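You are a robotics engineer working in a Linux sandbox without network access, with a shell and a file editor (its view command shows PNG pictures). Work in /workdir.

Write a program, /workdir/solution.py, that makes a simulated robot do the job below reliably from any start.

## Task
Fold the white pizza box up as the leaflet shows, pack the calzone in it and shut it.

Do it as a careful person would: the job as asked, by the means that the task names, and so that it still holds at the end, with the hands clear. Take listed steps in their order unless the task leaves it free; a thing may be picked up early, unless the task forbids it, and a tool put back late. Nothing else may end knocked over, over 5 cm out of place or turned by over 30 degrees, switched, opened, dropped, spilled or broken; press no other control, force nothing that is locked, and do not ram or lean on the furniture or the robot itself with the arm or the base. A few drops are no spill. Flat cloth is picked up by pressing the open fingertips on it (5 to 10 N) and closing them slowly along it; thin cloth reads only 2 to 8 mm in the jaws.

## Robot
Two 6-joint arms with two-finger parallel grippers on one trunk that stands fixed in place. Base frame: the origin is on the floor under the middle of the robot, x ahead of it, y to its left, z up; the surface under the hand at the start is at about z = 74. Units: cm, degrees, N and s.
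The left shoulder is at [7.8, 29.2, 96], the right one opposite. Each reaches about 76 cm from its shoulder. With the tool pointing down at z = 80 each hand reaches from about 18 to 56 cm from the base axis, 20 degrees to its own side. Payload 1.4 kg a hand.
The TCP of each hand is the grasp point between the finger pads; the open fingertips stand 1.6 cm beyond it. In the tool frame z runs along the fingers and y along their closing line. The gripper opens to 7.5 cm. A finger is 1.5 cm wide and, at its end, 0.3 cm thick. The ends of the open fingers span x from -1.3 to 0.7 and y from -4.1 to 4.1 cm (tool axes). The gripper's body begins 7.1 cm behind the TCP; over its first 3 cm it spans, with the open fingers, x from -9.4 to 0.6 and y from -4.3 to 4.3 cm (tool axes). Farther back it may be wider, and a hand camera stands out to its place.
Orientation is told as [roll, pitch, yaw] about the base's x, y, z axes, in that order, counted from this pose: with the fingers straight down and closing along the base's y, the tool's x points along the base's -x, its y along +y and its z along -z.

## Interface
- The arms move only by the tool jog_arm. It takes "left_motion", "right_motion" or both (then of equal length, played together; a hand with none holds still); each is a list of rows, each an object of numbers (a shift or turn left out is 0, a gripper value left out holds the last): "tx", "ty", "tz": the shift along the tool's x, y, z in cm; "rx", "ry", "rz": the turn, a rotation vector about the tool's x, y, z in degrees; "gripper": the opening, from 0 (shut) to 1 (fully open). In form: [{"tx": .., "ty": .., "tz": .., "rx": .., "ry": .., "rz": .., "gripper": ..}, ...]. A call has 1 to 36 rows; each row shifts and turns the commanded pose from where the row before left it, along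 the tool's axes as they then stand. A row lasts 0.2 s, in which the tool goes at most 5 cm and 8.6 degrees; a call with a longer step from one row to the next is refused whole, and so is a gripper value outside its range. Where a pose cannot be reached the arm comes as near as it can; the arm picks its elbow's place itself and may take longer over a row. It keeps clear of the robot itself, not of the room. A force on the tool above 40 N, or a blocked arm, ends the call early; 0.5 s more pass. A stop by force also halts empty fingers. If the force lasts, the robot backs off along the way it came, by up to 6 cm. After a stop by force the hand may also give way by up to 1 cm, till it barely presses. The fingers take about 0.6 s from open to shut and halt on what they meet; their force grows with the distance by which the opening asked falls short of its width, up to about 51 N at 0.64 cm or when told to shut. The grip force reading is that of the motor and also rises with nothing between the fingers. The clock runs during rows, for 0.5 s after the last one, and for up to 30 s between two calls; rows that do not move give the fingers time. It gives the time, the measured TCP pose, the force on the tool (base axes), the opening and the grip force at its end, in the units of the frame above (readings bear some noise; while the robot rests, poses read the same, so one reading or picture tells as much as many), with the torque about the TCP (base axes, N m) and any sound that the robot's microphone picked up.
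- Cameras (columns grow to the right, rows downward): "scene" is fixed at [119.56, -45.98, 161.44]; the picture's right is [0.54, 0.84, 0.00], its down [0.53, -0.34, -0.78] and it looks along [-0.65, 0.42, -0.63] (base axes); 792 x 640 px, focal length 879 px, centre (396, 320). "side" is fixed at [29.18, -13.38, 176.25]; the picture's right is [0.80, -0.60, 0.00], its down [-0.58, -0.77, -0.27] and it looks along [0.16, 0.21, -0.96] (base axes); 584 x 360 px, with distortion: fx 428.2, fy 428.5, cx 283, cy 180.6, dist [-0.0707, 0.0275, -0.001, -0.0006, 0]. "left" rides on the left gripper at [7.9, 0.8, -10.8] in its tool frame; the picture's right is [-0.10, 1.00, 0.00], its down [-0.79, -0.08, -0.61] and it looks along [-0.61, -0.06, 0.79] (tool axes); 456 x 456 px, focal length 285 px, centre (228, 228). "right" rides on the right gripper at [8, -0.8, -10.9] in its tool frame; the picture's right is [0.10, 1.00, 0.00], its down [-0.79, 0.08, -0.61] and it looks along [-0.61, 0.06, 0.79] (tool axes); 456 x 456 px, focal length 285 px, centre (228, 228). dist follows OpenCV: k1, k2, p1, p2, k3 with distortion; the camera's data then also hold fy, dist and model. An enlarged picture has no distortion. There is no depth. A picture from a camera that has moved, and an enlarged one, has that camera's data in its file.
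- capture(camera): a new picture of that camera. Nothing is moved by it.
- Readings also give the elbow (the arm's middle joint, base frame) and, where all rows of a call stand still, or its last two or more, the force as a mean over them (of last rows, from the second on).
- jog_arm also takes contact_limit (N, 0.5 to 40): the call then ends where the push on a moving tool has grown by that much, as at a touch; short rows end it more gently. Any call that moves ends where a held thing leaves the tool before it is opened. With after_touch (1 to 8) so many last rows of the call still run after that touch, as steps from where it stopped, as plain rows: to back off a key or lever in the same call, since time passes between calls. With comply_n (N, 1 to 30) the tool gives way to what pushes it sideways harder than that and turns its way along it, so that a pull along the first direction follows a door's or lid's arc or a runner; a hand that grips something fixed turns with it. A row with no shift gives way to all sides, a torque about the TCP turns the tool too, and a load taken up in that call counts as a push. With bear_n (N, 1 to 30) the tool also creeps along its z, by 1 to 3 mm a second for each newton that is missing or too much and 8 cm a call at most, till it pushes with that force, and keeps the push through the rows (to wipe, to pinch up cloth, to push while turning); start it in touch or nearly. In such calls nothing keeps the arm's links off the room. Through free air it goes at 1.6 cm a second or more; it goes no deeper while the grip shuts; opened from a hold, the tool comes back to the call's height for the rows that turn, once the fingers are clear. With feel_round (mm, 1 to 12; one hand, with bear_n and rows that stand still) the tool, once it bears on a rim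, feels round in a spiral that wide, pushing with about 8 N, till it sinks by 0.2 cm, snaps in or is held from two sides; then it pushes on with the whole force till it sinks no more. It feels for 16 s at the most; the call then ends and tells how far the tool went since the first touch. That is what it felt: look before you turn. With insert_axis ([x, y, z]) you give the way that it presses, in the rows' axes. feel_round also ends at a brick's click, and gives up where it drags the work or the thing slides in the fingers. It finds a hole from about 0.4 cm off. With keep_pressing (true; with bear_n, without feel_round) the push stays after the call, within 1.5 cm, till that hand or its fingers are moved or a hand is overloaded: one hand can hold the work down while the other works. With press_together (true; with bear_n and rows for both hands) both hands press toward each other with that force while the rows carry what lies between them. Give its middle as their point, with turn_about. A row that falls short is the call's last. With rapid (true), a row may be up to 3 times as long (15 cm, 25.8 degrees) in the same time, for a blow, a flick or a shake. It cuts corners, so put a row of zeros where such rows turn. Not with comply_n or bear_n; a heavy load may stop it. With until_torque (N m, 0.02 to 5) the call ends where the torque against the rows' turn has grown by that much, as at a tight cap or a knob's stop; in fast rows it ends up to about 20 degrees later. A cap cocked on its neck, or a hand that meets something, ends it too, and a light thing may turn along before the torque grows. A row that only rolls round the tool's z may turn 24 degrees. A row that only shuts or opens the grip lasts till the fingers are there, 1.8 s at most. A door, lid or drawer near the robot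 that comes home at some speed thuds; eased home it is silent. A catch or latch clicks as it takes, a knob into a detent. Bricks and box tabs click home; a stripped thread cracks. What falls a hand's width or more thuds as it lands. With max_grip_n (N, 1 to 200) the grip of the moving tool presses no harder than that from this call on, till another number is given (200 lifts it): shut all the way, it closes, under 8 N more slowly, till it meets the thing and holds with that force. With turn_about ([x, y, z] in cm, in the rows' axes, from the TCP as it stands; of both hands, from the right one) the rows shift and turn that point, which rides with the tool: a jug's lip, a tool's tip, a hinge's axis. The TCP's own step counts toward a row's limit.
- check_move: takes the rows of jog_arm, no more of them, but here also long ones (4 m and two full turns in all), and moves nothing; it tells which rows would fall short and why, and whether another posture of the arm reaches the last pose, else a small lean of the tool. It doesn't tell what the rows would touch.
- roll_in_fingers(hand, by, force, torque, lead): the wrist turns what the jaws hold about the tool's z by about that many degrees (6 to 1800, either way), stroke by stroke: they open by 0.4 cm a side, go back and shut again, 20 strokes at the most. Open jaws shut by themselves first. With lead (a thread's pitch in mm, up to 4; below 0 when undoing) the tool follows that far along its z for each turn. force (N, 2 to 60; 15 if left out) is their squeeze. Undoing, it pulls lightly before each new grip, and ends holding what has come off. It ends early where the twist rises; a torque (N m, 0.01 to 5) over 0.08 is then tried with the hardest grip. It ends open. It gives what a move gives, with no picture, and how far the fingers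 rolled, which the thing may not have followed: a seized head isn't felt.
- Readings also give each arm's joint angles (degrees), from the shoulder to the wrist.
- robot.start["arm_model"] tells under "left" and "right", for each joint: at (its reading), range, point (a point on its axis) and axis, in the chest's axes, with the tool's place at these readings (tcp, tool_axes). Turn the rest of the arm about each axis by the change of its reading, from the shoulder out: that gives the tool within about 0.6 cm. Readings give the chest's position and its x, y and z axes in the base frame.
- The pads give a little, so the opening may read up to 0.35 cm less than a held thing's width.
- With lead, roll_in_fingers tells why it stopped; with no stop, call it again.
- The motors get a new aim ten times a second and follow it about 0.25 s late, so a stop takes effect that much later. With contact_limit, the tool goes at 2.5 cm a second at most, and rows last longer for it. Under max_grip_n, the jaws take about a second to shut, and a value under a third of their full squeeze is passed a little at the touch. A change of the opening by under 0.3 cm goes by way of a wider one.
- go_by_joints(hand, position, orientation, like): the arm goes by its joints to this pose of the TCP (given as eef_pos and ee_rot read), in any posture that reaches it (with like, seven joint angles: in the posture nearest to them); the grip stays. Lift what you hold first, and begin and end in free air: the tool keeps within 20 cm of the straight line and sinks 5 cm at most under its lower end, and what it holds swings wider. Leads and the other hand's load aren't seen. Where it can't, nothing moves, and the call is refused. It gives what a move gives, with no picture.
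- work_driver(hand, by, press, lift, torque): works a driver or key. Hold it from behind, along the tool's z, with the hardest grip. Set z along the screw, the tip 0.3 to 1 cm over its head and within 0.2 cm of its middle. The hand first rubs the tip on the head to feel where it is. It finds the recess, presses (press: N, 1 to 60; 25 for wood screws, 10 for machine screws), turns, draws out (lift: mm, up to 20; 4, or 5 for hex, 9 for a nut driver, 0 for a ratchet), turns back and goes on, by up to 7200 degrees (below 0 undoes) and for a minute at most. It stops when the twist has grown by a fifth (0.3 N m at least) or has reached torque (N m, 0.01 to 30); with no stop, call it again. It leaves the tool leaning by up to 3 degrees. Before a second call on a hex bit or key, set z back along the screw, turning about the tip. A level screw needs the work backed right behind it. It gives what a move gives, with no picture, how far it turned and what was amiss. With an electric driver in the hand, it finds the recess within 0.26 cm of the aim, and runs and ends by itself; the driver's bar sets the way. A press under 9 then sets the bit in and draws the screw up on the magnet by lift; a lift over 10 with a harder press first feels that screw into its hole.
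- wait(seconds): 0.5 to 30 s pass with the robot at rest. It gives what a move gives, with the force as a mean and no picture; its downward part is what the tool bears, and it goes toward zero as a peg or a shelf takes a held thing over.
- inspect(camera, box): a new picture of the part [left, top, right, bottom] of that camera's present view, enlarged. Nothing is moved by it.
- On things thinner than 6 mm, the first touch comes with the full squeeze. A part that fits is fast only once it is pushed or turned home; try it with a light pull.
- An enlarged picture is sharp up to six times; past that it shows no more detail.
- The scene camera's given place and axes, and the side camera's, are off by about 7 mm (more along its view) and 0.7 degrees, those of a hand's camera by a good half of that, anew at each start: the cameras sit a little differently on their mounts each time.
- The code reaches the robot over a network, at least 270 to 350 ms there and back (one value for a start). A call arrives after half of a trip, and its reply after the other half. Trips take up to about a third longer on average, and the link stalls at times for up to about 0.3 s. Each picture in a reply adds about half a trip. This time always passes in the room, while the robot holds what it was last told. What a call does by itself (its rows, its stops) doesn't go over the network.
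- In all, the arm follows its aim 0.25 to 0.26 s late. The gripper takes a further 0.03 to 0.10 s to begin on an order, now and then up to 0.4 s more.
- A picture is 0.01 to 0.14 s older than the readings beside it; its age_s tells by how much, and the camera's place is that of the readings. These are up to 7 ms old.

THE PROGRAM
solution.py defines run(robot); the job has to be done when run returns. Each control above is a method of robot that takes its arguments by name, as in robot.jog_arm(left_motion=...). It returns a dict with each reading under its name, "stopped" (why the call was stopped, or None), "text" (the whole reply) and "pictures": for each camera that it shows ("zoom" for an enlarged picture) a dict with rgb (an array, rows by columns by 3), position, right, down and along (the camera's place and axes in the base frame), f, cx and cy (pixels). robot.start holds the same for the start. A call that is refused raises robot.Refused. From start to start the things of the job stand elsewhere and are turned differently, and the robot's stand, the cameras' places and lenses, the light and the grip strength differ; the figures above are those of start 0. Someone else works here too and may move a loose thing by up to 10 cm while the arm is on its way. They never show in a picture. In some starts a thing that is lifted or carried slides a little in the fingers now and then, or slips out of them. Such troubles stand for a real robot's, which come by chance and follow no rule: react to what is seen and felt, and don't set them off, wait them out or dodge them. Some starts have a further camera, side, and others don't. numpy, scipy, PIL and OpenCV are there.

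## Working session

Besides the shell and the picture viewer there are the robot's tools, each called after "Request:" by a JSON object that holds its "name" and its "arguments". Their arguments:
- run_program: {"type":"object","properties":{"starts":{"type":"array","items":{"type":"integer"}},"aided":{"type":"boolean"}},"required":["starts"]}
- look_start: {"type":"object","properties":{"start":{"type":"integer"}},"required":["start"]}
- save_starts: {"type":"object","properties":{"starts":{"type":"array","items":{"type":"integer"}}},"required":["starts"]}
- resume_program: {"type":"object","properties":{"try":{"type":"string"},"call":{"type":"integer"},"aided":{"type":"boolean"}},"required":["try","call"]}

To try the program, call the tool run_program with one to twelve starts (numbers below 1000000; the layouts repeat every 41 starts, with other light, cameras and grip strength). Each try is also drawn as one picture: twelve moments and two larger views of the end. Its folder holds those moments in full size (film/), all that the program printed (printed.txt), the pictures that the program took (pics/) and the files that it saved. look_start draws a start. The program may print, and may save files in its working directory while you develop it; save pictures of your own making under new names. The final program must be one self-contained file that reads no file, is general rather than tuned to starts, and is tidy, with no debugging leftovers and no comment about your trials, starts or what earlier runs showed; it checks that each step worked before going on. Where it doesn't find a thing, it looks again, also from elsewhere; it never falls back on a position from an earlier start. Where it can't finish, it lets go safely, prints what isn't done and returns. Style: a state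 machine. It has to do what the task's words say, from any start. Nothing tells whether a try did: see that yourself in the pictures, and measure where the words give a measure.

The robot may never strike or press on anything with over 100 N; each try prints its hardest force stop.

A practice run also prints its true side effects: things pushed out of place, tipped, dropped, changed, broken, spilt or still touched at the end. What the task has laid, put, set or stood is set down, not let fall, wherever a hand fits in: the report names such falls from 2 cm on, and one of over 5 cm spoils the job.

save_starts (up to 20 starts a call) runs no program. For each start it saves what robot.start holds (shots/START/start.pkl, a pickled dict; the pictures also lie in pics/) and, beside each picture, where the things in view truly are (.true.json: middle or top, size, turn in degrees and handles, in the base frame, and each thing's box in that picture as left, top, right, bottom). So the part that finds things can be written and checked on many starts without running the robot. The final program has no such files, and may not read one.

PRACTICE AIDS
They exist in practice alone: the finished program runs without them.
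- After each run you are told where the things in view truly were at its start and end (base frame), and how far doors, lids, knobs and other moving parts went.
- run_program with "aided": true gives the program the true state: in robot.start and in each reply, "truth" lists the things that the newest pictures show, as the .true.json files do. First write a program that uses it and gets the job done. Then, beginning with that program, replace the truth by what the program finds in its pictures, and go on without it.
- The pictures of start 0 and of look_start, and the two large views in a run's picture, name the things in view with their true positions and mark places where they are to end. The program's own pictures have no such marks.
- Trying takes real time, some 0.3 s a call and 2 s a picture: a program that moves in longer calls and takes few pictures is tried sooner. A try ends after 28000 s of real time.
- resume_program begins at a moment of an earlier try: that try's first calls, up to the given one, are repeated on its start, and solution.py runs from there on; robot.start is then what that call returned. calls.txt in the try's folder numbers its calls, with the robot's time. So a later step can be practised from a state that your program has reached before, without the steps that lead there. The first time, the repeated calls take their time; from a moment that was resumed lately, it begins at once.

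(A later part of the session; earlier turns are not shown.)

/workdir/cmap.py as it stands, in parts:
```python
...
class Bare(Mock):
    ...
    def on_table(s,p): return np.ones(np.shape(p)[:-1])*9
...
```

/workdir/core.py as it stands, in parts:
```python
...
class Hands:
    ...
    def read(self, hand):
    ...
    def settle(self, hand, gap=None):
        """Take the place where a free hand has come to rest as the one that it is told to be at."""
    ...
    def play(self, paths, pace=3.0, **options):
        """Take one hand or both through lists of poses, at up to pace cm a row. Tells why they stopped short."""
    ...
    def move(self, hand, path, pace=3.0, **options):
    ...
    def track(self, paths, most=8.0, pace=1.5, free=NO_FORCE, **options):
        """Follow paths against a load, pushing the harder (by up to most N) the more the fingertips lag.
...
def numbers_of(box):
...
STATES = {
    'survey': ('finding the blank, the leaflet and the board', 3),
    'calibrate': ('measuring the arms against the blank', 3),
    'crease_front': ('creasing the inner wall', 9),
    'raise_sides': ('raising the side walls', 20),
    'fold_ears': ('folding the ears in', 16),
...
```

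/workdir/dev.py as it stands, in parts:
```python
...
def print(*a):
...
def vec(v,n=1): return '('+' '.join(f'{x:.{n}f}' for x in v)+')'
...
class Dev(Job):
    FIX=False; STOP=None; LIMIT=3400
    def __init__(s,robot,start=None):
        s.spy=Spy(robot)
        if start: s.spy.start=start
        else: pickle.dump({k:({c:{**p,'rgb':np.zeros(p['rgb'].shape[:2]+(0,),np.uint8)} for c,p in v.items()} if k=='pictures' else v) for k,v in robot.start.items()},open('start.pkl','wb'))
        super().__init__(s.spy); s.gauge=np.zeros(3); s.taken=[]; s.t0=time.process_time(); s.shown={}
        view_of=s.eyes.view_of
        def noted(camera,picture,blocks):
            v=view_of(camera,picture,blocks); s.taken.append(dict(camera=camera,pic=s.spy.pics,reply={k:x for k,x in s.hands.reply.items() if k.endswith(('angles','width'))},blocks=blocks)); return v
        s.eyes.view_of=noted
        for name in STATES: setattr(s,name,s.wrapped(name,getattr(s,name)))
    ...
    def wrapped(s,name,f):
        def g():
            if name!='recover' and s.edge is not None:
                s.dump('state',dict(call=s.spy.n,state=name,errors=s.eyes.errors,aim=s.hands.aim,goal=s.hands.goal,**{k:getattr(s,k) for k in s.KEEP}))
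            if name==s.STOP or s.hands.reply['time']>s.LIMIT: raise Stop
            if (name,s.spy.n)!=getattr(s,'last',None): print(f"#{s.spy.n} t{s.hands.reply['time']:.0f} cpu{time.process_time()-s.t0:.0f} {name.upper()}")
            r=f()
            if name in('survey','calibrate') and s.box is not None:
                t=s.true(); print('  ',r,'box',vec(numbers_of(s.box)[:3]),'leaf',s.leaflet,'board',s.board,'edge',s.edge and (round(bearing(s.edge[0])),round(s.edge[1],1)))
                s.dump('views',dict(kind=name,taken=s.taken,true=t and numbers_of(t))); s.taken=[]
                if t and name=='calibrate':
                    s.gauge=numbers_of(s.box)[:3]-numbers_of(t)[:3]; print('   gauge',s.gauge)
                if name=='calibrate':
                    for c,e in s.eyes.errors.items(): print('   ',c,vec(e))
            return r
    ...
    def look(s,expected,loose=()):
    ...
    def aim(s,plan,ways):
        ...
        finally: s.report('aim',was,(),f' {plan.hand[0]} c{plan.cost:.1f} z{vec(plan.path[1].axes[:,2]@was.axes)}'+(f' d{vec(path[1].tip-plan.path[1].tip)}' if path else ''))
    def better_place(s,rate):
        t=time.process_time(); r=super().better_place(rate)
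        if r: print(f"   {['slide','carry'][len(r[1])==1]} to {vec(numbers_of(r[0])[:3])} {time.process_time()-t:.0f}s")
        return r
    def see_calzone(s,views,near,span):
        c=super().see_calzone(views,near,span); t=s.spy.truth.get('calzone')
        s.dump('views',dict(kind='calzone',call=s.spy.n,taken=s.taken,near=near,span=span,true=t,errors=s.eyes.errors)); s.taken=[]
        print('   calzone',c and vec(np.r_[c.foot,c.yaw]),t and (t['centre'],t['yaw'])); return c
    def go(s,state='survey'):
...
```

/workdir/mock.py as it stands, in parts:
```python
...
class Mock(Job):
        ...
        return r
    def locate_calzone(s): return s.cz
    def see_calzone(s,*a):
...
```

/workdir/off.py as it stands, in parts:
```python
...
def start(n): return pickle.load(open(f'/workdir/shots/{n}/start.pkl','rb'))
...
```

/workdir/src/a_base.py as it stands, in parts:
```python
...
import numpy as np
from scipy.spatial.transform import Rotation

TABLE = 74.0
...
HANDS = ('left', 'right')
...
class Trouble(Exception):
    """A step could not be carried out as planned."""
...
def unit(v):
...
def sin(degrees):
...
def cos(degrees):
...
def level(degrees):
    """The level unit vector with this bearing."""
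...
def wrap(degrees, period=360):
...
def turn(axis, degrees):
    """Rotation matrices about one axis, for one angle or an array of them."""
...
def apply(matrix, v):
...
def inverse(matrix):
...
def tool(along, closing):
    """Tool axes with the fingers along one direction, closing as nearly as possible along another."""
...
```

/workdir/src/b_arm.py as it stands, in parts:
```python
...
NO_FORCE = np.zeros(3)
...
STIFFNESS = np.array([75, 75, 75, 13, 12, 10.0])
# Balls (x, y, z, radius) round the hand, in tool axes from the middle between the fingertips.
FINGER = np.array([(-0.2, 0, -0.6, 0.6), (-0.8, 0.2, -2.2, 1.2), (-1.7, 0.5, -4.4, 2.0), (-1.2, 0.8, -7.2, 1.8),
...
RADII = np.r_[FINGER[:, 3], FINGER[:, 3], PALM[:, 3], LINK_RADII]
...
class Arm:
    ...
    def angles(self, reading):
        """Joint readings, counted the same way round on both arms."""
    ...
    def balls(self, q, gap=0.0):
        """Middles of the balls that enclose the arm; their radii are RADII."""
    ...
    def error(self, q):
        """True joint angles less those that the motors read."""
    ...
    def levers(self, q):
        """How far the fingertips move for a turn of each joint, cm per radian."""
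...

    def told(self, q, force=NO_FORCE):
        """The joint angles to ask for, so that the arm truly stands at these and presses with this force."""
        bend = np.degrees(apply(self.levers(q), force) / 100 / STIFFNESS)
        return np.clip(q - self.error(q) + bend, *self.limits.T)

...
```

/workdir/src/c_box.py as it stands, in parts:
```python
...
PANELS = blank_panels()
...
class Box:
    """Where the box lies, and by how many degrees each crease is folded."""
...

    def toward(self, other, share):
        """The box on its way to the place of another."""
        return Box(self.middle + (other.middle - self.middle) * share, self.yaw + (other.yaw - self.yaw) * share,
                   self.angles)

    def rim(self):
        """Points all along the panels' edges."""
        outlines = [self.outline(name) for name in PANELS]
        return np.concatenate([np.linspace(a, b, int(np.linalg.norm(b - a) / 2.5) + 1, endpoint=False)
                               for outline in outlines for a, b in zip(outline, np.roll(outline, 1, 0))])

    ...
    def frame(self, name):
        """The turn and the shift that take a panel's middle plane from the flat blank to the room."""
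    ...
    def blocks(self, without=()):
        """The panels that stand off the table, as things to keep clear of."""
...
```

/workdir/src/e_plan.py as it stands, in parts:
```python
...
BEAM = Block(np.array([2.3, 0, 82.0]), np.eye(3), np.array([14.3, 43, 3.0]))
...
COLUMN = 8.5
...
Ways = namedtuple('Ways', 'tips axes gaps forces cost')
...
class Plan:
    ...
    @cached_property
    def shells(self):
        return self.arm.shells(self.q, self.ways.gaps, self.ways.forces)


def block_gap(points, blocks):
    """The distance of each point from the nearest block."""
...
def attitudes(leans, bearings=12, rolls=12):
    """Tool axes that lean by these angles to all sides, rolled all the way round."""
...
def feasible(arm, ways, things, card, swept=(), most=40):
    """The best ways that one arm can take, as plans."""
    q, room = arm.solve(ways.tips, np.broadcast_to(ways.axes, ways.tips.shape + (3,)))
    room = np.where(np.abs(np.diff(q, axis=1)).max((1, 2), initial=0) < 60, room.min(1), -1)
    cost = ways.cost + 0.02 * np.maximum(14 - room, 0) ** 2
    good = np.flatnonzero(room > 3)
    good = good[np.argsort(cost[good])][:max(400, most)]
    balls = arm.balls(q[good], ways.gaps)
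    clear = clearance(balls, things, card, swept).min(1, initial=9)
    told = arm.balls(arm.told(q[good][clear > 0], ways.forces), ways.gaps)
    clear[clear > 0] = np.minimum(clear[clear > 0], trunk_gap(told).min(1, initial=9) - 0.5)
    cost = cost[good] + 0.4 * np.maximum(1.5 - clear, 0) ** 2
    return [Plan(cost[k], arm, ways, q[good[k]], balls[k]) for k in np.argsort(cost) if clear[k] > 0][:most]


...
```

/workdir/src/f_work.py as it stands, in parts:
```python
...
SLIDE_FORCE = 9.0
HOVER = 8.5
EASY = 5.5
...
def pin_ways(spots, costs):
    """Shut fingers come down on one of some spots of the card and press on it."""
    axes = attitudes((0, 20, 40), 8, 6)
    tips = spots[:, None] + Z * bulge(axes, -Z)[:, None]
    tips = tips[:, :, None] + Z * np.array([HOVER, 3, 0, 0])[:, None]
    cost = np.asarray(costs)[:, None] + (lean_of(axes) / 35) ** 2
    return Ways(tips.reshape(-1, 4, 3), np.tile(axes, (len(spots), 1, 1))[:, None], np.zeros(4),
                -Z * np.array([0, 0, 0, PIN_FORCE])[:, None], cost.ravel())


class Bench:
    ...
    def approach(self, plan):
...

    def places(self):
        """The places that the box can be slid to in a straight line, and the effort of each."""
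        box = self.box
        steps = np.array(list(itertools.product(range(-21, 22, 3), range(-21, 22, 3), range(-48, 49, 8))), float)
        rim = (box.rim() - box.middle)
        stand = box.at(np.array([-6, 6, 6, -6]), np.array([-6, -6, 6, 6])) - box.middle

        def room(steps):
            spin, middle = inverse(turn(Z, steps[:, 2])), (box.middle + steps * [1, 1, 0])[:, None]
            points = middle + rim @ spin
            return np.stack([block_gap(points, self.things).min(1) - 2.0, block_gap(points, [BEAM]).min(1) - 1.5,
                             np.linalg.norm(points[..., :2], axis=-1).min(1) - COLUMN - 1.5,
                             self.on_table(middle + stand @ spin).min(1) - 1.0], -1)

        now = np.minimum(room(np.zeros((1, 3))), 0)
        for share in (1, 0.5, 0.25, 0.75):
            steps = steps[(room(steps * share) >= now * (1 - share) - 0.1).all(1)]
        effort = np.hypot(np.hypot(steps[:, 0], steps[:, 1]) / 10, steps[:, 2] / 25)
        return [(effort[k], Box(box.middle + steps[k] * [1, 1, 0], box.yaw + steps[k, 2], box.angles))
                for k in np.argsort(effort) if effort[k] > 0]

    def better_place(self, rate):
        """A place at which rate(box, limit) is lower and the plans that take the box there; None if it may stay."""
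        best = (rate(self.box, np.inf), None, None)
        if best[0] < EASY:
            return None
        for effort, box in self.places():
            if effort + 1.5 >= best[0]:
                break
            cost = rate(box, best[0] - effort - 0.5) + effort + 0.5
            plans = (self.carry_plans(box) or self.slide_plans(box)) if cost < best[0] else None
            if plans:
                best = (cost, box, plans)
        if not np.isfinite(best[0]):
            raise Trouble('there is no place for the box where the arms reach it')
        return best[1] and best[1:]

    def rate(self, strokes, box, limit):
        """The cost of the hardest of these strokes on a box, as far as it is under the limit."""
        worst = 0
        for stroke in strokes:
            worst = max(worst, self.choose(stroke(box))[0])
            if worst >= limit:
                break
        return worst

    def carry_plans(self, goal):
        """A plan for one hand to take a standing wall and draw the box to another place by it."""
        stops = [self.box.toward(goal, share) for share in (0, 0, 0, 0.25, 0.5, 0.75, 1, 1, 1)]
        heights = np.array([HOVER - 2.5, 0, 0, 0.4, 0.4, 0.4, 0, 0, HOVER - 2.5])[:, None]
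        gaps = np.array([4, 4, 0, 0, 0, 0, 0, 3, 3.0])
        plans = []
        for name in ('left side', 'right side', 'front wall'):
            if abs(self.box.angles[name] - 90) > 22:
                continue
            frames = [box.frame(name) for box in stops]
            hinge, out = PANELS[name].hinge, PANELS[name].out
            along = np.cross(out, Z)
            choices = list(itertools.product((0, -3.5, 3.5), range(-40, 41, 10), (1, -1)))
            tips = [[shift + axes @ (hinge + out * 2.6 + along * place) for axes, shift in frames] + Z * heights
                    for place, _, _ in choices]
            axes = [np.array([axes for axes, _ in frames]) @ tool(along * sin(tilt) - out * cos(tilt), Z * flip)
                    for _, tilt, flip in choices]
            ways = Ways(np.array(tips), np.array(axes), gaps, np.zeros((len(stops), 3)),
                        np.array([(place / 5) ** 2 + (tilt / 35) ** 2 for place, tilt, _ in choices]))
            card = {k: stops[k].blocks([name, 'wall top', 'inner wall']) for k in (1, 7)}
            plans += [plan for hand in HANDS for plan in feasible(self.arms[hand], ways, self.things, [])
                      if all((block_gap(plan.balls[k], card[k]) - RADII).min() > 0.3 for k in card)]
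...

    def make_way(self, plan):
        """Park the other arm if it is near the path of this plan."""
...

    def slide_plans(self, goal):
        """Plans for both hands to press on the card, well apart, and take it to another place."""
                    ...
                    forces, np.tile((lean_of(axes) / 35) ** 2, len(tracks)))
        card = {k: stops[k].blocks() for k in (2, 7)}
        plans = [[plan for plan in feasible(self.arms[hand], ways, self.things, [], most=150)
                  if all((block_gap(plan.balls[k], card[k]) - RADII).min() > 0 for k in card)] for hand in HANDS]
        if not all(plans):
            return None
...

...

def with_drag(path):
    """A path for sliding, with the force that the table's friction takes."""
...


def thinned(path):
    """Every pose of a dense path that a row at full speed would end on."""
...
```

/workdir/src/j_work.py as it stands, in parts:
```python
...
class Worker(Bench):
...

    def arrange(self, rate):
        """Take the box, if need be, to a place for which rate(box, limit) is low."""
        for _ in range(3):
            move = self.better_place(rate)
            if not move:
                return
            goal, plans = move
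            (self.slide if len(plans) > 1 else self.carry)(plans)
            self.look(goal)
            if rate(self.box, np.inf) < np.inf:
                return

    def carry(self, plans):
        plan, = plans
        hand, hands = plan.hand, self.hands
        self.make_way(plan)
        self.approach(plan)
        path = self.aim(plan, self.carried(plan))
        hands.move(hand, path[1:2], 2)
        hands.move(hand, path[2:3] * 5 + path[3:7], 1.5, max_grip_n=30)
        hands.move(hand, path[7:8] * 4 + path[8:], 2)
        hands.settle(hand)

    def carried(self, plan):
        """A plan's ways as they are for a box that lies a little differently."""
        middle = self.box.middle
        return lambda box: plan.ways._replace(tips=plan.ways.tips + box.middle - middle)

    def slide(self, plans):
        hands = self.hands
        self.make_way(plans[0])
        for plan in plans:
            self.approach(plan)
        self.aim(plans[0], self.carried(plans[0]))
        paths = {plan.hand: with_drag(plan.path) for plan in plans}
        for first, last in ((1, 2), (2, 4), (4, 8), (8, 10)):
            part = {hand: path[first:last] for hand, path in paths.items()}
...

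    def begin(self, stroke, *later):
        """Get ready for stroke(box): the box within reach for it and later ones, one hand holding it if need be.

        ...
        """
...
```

```bash
cd /workdir; pkill -f cmap.py; python3 - <<'E'
import re
def sub(file,old,new,count=1):
    s=open('src/'+file).read(); assert old in s,(file,old[:50]); open('src/'+file,'w').write(s.replace(old,new,count))
def cut(file,a,b,new):
    s=open('src/'+file).read(); i=s.index(a); j=s.index(b,i); open('src/'+file,'w').write(s[:i]+new+s[j:])
sub('a_base.py','from scipy.spatial','from scipy.sparse import coo_matrix\nfrom scipy.sparse.csgraph import dijkstra\nfrom scipy.spatial')
# joint bend limit
cut('b_arm.py','    def told(','    def shells(','''    def strain(self, q, force):
        """By how many degrees the joints give when the fingertips press with this force."""
        return np.degrees(apply(self.levers(q), force) / 100 / STIFFNESS)

    def told(self, q, force=NO_FORCE):
        """The joint angles to ask for, so that the arm truly stands at these and presses with this force."""
        strain = self.strain(q, force)
        strain = strain / np.maximum(np.abs(strain).max(-1, keepdims=True) / MOST_STRAIN, 1)
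        return np.clip(q - self.error(q) + strain, *self.limits.T)

''')
sub('b_arm.py','# Balls (x, y','# The robot takes an arm for blocked when a joint is about 10 degrees from where it is told to be.\nMOST_STRAIN = 7.0\n# Balls (x, y')
sub('e_plan.py','''    cost = cost[good] + 0.4 * np.maximum(1.5 - clear, 0) ** 2
''','''    hardest = np.linalg.norm(ways.forces, axis=-1).argmax()
    strain = np.abs(arm.strain(q[good, hardest], ways.forces[hardest])).max(-1)
    cost = cost[good] + 0.4 * np.maximum(1.5 - clear, 0) ** 2 + 0.4 * np.maximum(strain - MOST_STRAIN + 1.5, 0) ** 2
''')
cut('c_box.py','    def toward(','    def rim(','')
cut('f_work.py','    def places(self)','    def rate(','''    def better_place(self, rate):
        """The best place for the box, by rate(box, limit) and the effort to take it there; None if it may stay."""
        best, goal = rate(self.box, np.inf), None
        if best < EASY:
            return None
        roads = Roads(self.box, self.things, self.on_table)
        efforts = roads.efforts + self.whim * self.random.random(len(roads.efforts)) + np.maximum(-roads.room, 0) * 3 + 1
        tried = np.where(roads.efforts > 0, roads.apart(self.box), 0)
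        for spacing in (0.75, 0.4):
            for k in np.argsort(efforts):
                if efforts[k] + 1 >= best:
                    break
                if tried[k] >= spacing:
                    tried = np.minimum(tried, roads.apart(roads.box(k)))
                    cost = rate(roads.box(k), best - efforts[k]) + efforts[k]
                    if cost < best:
                        best, goal = cost, roads.box(k)
            if np.isfinite(best):
                return goal
        raise Trouble('there is no place for the box where the arms reach it')

''')
cut('f_work.py','    def carry_plans(','    def make_way(','''    def carry_plans(self, road):
        """A plan for one hand to take a standing wall and draw the box along a road by it."""
        stops = road[:1] * 2 + road + road[-1:] * 3
        heights = np.r_[HOVER - 2.5, 0, 0, [0.4] * (len(road) - 1), 0, 0, HOVER - 2.5][:, None]
        gaps = np.r_[4, 4, [0] * (len(road) + 1), 3, 3]
        choices = np.array(list(itertools.product((0, -3.5, 3.5), range(-40, 41, 10), (1, -1))))
        places, tilts, flips = choices.T[..., None]
        plans = []
        for name in ('left side', 'right side', 'front wall'):
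            if abs(self.box.angles[name] - 90) < 22:
                axes, shifts = (np.array(part) for part in zip(*(box.frame(name) for box in stops)))
                hinge, out = PANELS[name].hinge, PANELS[name].out
                along = np.cross(out, Z)
                tips = shifts + apply(axes, (hinge + out * 2.6 + along * places)[:, None]) + Z * heights
                axes = axes @ tool(along * sin(tilts) - out * cos(tilts), Z * flips)[:, None]
                cost = ((places / 5) ** 2 + (tilts / 35) ** 2)[:, 0] + self.whim * self.random.random(len(tips))
                ways = Ways(tips, axes, gaps, np.zeros((len(stops), 3)), cost)
                plans += [plan for hand in HANDS for plan in feasible(self.arms[hand], ways, self.things, [])
                          if clears(plan, stops, [name, 'wall top', 'inner wall'])]
        return sorted(plans, key=lambda plan: plan.cost)[:1]

''')
cut('f_work.py','    def slide_plans(','        axes = attitudes((0, 20, 40), 8, 6)\n        spots','''    def slide_plans(self, road):
        """Plans for both hands to press on the card, well apart, and take it along a road."""
        stops = road[:1] * 3 + road + road[-1:] * 2
        heights = np.r_[HOVER, 3, [0] * (len(road) + 2), HOVER]
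        forces = -Z * SLIDE_FORCE * np.r_[0, 0, 0, [1] * len(road), 0, 0][:, None]
''')
cut('f_work.py','        card = {k: stops[k].blocks() for','        if not all(plans)','''        plans = [[plan for plan in feasible(self.arms[hand], ways, self.things, [], most=150) if clears(plan, stops)]
                 for hand in HANDS]
''')
cut('f_work.py','def with_drag(','def thinned(','''def clears(plan, stops, touched=()):
    """Whether an arm that moves with the box from stop to stop is clear of its other panels, at both ends."""
    return all((block_gap(plan.balls[k], stops[k].blocks(touched)) - RADII).min() > 0.2 for k in (1, -2))


def with_drag(path):
    """A path for sliding, with the force that the table's friction takes."""
    return [pose._replace(force=pose.force + unit(pose.tip - last.tip) * 0.5 * SLIDE_FORCE)
            for last, pose in zip(path, path[1:])]


''')
s=open('src/e_plan.py').read()
s+='''

class Roads:
    """The places (x, y, yaw) that the box can be slid to, the effort that each takes, and the ways there."""
    STEP = np.array([3, 3, 6])
    EFFORT = np.array([0.1, 0.1, 0.04])

    def __init__(self, box, things, on_table):
        start, self.angles = numbers_of(box)[:3], box.angles
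        first = np.r_[(start[:2] - (18, -30)) // 3, 0].astype(int)
        places = start + (np.moveaxis(np.indices((18, 25, 60)), 0, -1) - first) * self.STEP
        floor = np.moveaxis(np.mgrid[-30:120, -80:90, TABLE:TABLE + 1], 0, -1)[:, :, 0]
        low = np.minimum(block_gap(floor + Z, things) - 2.0, np.linalg.norm(floor[..., :2], axis=-1) - COLUMN - 1.5)
        rooms = np.float32([low, np.minimum(low, block_gap(floor + Z * 6, [BEAM]) - 1.5)])
        rim = (box.rim() - box.middle) @ inverse(turn(Z, places[0, 0, :, 2] - box.yaw))
        x, y = (np.int16(np.round(places[..., k, None] + rim[..., k] - floor[0, 0, k])) for k in (0, 1))
        middles = places * [1, 1, 0]
        room = np.min([rooms[np.int8(rim[..., 2] > 3), x, y].min(-1), on_table(middles) - 4,
                       on_table(middles + level(places[..., 2] + 90) * 7) - 7], 0)
        free = room > min(room[tuple(first)], -0.5) - 0.3
        self.places, self.room = places[free], room[free]
        numbers = np.where(free, np.cumsum(free).reshape(free.shape) - 1, -1)
        padded, links = np.pad(numbers, ((1, 1), (1, 1), (0, 0)), constant_values=-1), []
        for step in itertools.product((-1, 0, 1), repeat=3):
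            ends = np.roll(padded, step, (0, 1, 2))[1:-1, 1:-1][free]
            effort = np.linalg.norm(step * self.STEP * self.EFFORT) * (1 + 1.5 * np.maximum(0.5 - self.room, 0))
            links.append(np.c_[effort, ends, numbers[free]][ends >= 0])
        effort, *ends = np.concatenate(links).T
        graph = coo_matrix((effort, np.int32(ends)), shape=[free.sum()] * 2)
        self.efforts, self.before = dijkstra(graph, indices=numbers[tuple(first)], return_predecessors=True)

    def box(self, k):
        return Box(self.places[k], wrap(self.places[k, 2]), self.angles)

    def apart(self, box):
        """How far each place is from that of a box, as the effort of a straight move."""
        return np.linalg.norm(wrap(self.places - numbers_of(box)[:3]) * self.EFFORT, axis=1)

    def to(self, goal):
        """The box at each stop on the way to the place nearest to a goal."""
        k, road = np.argmin(self.apart(goal) + 99 * np.isinf(self.efforts)), []
        while k >= 0:
            road, k = [self.box(k)] + road, self.before[k]
        return road
'''
open('src/e_plan.py','w').write(s)
cut('j_work.py','    def arrange(','    def carried(','''    def arrange(self, rate):
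        """Take the box, if need be, to a place for which rate(box, limit) is low."""
        for _ in range(3):
            goal = self.better_place(rate)
            if not goal:
                return
            for _ in range(5):
                if self.move_box(Roads(self.box, self.things, self.on_table).to(goal)):
                    break
            if rate(self.box, np.inf) < EASY + 2:
                return

    def move_box(self, road):
        """Take the box along a road as far as one hold allows. Tells whether that was all the way."""
        for count in range(min(len(road), 14), 1, -1):
            plans = self.carry_plans(road[:count]) or not self.box.blocks() and self.slide_plans(road[:count])
            if plans and max(plan.cost for plan in plans) < 3 + 12 / count:
                (self.slide if len(plans) > 1 else self.carry)(plans)
                self.look(road[count - 1])
                return count == len(road)
        if len(road) > 1:
            raise Trouble('the arms cannot move the box from there')
        return True

    def carry(self, plans):
        plan, = plans
        hand, hands = plan.hand, self.hands
        self.make_way(plan)
        self.approach(plan)
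        path = self.aim(plan, self.carried(plan))
        hands.move(hand, path[1:2], 2)
        hands.move(hand, path[2:3] * 5 + path[3:-2], 1.5, max_grip_n=30)
        hands.move(hand, path[-2:-1] * 4 + path[-1:], 2)
        hands.settle(hand)

''')
cut('j_work.py','        paths = {plan.hand: with_drag','    def begin(','''        for part, pace in ((slice(1, 2), 3), (slice(2, 4), 1.5), (None, 0), (slice(-2, None), 3)):
            if part is None:
                hands.track({plan.hand: with_drag(plan.path[3:-2]) for plan in plans}, free=Z)
            elif hands.play({plan.hand: plan.path[part] for plan in plans}, pace):
                raise Trouble('sliding the box was stopped')
            if pace == 3:
                for hand in HANDS:
                    hands.settle(hand)

''')
sub('j_work.py',"or not self.box.blocks() and self.slide_plans(road[:count])","or self.slide_plans(road[:count])")
s=open('mock.py').read()
i=s.index('    def better_place'); j=s.index('    def locate_calzone')
s=s[:i]+'''    def better_place(s,rate):
        t=time.process_time(); r=super().better_place(rate); t=time.process_time()-t
        if r: d=numbers_of(r)[:3]; s.log.append(f"[{d[0]:.0f},{d[1]:.0f},{d[2]:.0f} {t:.0f}s]")
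        elif t>2: s.log.append(f'[stay {t:.0f}s]')
        return r
    def carry(s,p): s.log.append('C'+p[0].hand[0]); super().carry(p)
    def slide(s,p): s.log.append('S'); super().slide(p)
'''+s[j:]
open('mock.py','w').write(s)
s=open('dev.py').read()
s=s.replace('''print(f"   {['slide','carry'][len(r[1])==1]} to {vec(numbers_of(r[0])[:3])} {time.process_time()-t:.0f}s")
        return r''','''print(f"   goal {vec(numbers_of(r)[:3])} {time.process_time()-t:.0f}s")
        return r
    def carry(s,p): print('   carry'); super().carry(p)
    def slide(s,p): print('   slide'); super().slide(p)''')
open('dev.py','w').write(s)
E
python3 mk.py; (timeout 400 python3 mock.py 0 3 5 > mockA.txt 2>&1 & timeout 400 python3 mock.py 1 10 12 > mockB.txt 2>&1; wait); cat mockA.txt mockB.txt
```

```text
0 cpu 15 sim 896 calls 377 [29,15,58 0s] S iw:1 ls:2 ls:1 rs:0 rs:1 lfe:2 rfe:8 [38,21,46 0s] Cl rbe:3 [35,-6,-8 1s] Cl lbe:2 fw:1 fw:1 lf:0 lf:1 llw:2 [32,-6,-26 2s] Cr llw:2 [38,-9,16 0s] Cr rlw:0 rlw:1 bw:0 l:2 l:2 <DONE>
3 cpu 11 sim 488 calls 195 iw:2 [20,21,80 1s] S ls:18 ls:2 [28,12,68 0s] Cl rs:0 rs:1 lfe:2 [28,6,56 3s] Cl rfe:9 rbe:6 [44,6,80 1s] Cr lbe:3 <raising the front wall: there is no place for the box where the arms reach it> <raising the front wall: there is no place for the box where the arms reach it> <raising the front wall: there is no place for the box where the arms reach it>
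5 cpu 17 sim 924 calls 394 iw:0 [35,7,58 0s] S ls:0 ls:1 rs:0 [35,-5,34 0s] Cr rs:1 lfe:1 rbe:2 [32,-11,4 1s] Cl rfe:2 [38,-17,4 1s] Cr lbe:3 fw:1 fw:1 lf:0 lf:1 llw:1 [44,-23,4 2s] Cr llw:1 [41,-20,22 0s] Cr rlw:0 rlw:2 [41,-14,10 1s] Cr bw:0 l:2 l:2 <DONE>
1 cpu 18 sim 928 calls 407 [35,7,51 0s] S iw:1 [41,13,51 0s] S ls:0 ls:1 rs:0 rs:1 rbe:3 [38,10,-3 2s] Cl lbe:1 rfe:2 lfe:3 fw:1 fw:1 lf:0 [38,-2,-3 2s] Cl lf:1 llw:2 [44,-8,-3 2s] Cr llw:1 [44,-8,21 0s] Cr rlw:0 rlw:1 bw:0 l:2 l:2 <DONE>
10 cpu 31 sim 977 calls 401 iw:4 ls:2 ls:1 rs:0 rs:2 [21,20,62 1s] Cl lfe:2 rfe:7 [39,20,98 1s] Cl lbe:3 [39,20,74 1s] Cl rbe:6 [30,32,38 2s] Cl fw:4 fw:6 [30,41,38 0s] Cl lf:0 [42,17,44 6s] Cl lf:7 [54,17,68 0s] Cl llw:0 llw:1 [60,17,80 0s] Cl rlw:1 [54,17,92 1s] Cl rlw:1 bw:4 [42,26,38 5s] Cl l:3 l:3 <DONE>
12 cpu 14 sim 898 calls 386 iw:0 [34,14,33 0s] S ls:2 [34,14,57 2s] S ls:1 rs:0 rs:2 lfe:3 rfe:3 rbe:4 [40,-10,-3 1s] Cr lbe:2 fw:1 fw:1 lf:0 lf:1 llw:3 llw:2 [40,-10,21 0s] Cr rlw:0 rlw:1 bw:0 l:2 l:2 <DONE>
```

```bash
cd /workdir; python3 - <<'E'
s=open('dev.py').read()
s=s.replace("if name==s.STOP or s.hands.reply['time']>s.LIMIT: raise Stop","s.count[name]+=1\n            if name==s.STOP or s.hands.reply['time']>s.LIMIT or s.count['recover']>s.TROUBLES or s.count[name]>STATES[name][1]*s.SHARE+1: raise Stop")
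s=s.replace("FIX=False; STOP=None; LIMIT=3400","FIX=False; STOP=None; LIMIT=3400; TROUBLES=99; SHARE=9")
s=s.replace("s.shown={}\n","s.shown={}; s.count=Counter()\n",1)
open('dev.py','w').write(s)
E
cat > solution.py <<'E'
import sys; sys.path.insert(0,'/workdir')
from dev import *
def run(robot):
    d=Dev(robot); d.FIX=True; d.LIMIT=2100; d.TROUBLES=5; d.SHARE=.65; d.go()
E
mkdir -p snap; cp core.py mock.py off.py tools.py snap/; (cd snap; ln -sf ../shots ../layouts.pkl .; nohup nice -n 19 python3 mock.py 2 4 6 7 8 9 11 13 14 15 16 17 18 19 20 21 22 23 24 25 26 27 28 29 > ../mockA.txt 2>&1 &)
```

```text
(no output)
```

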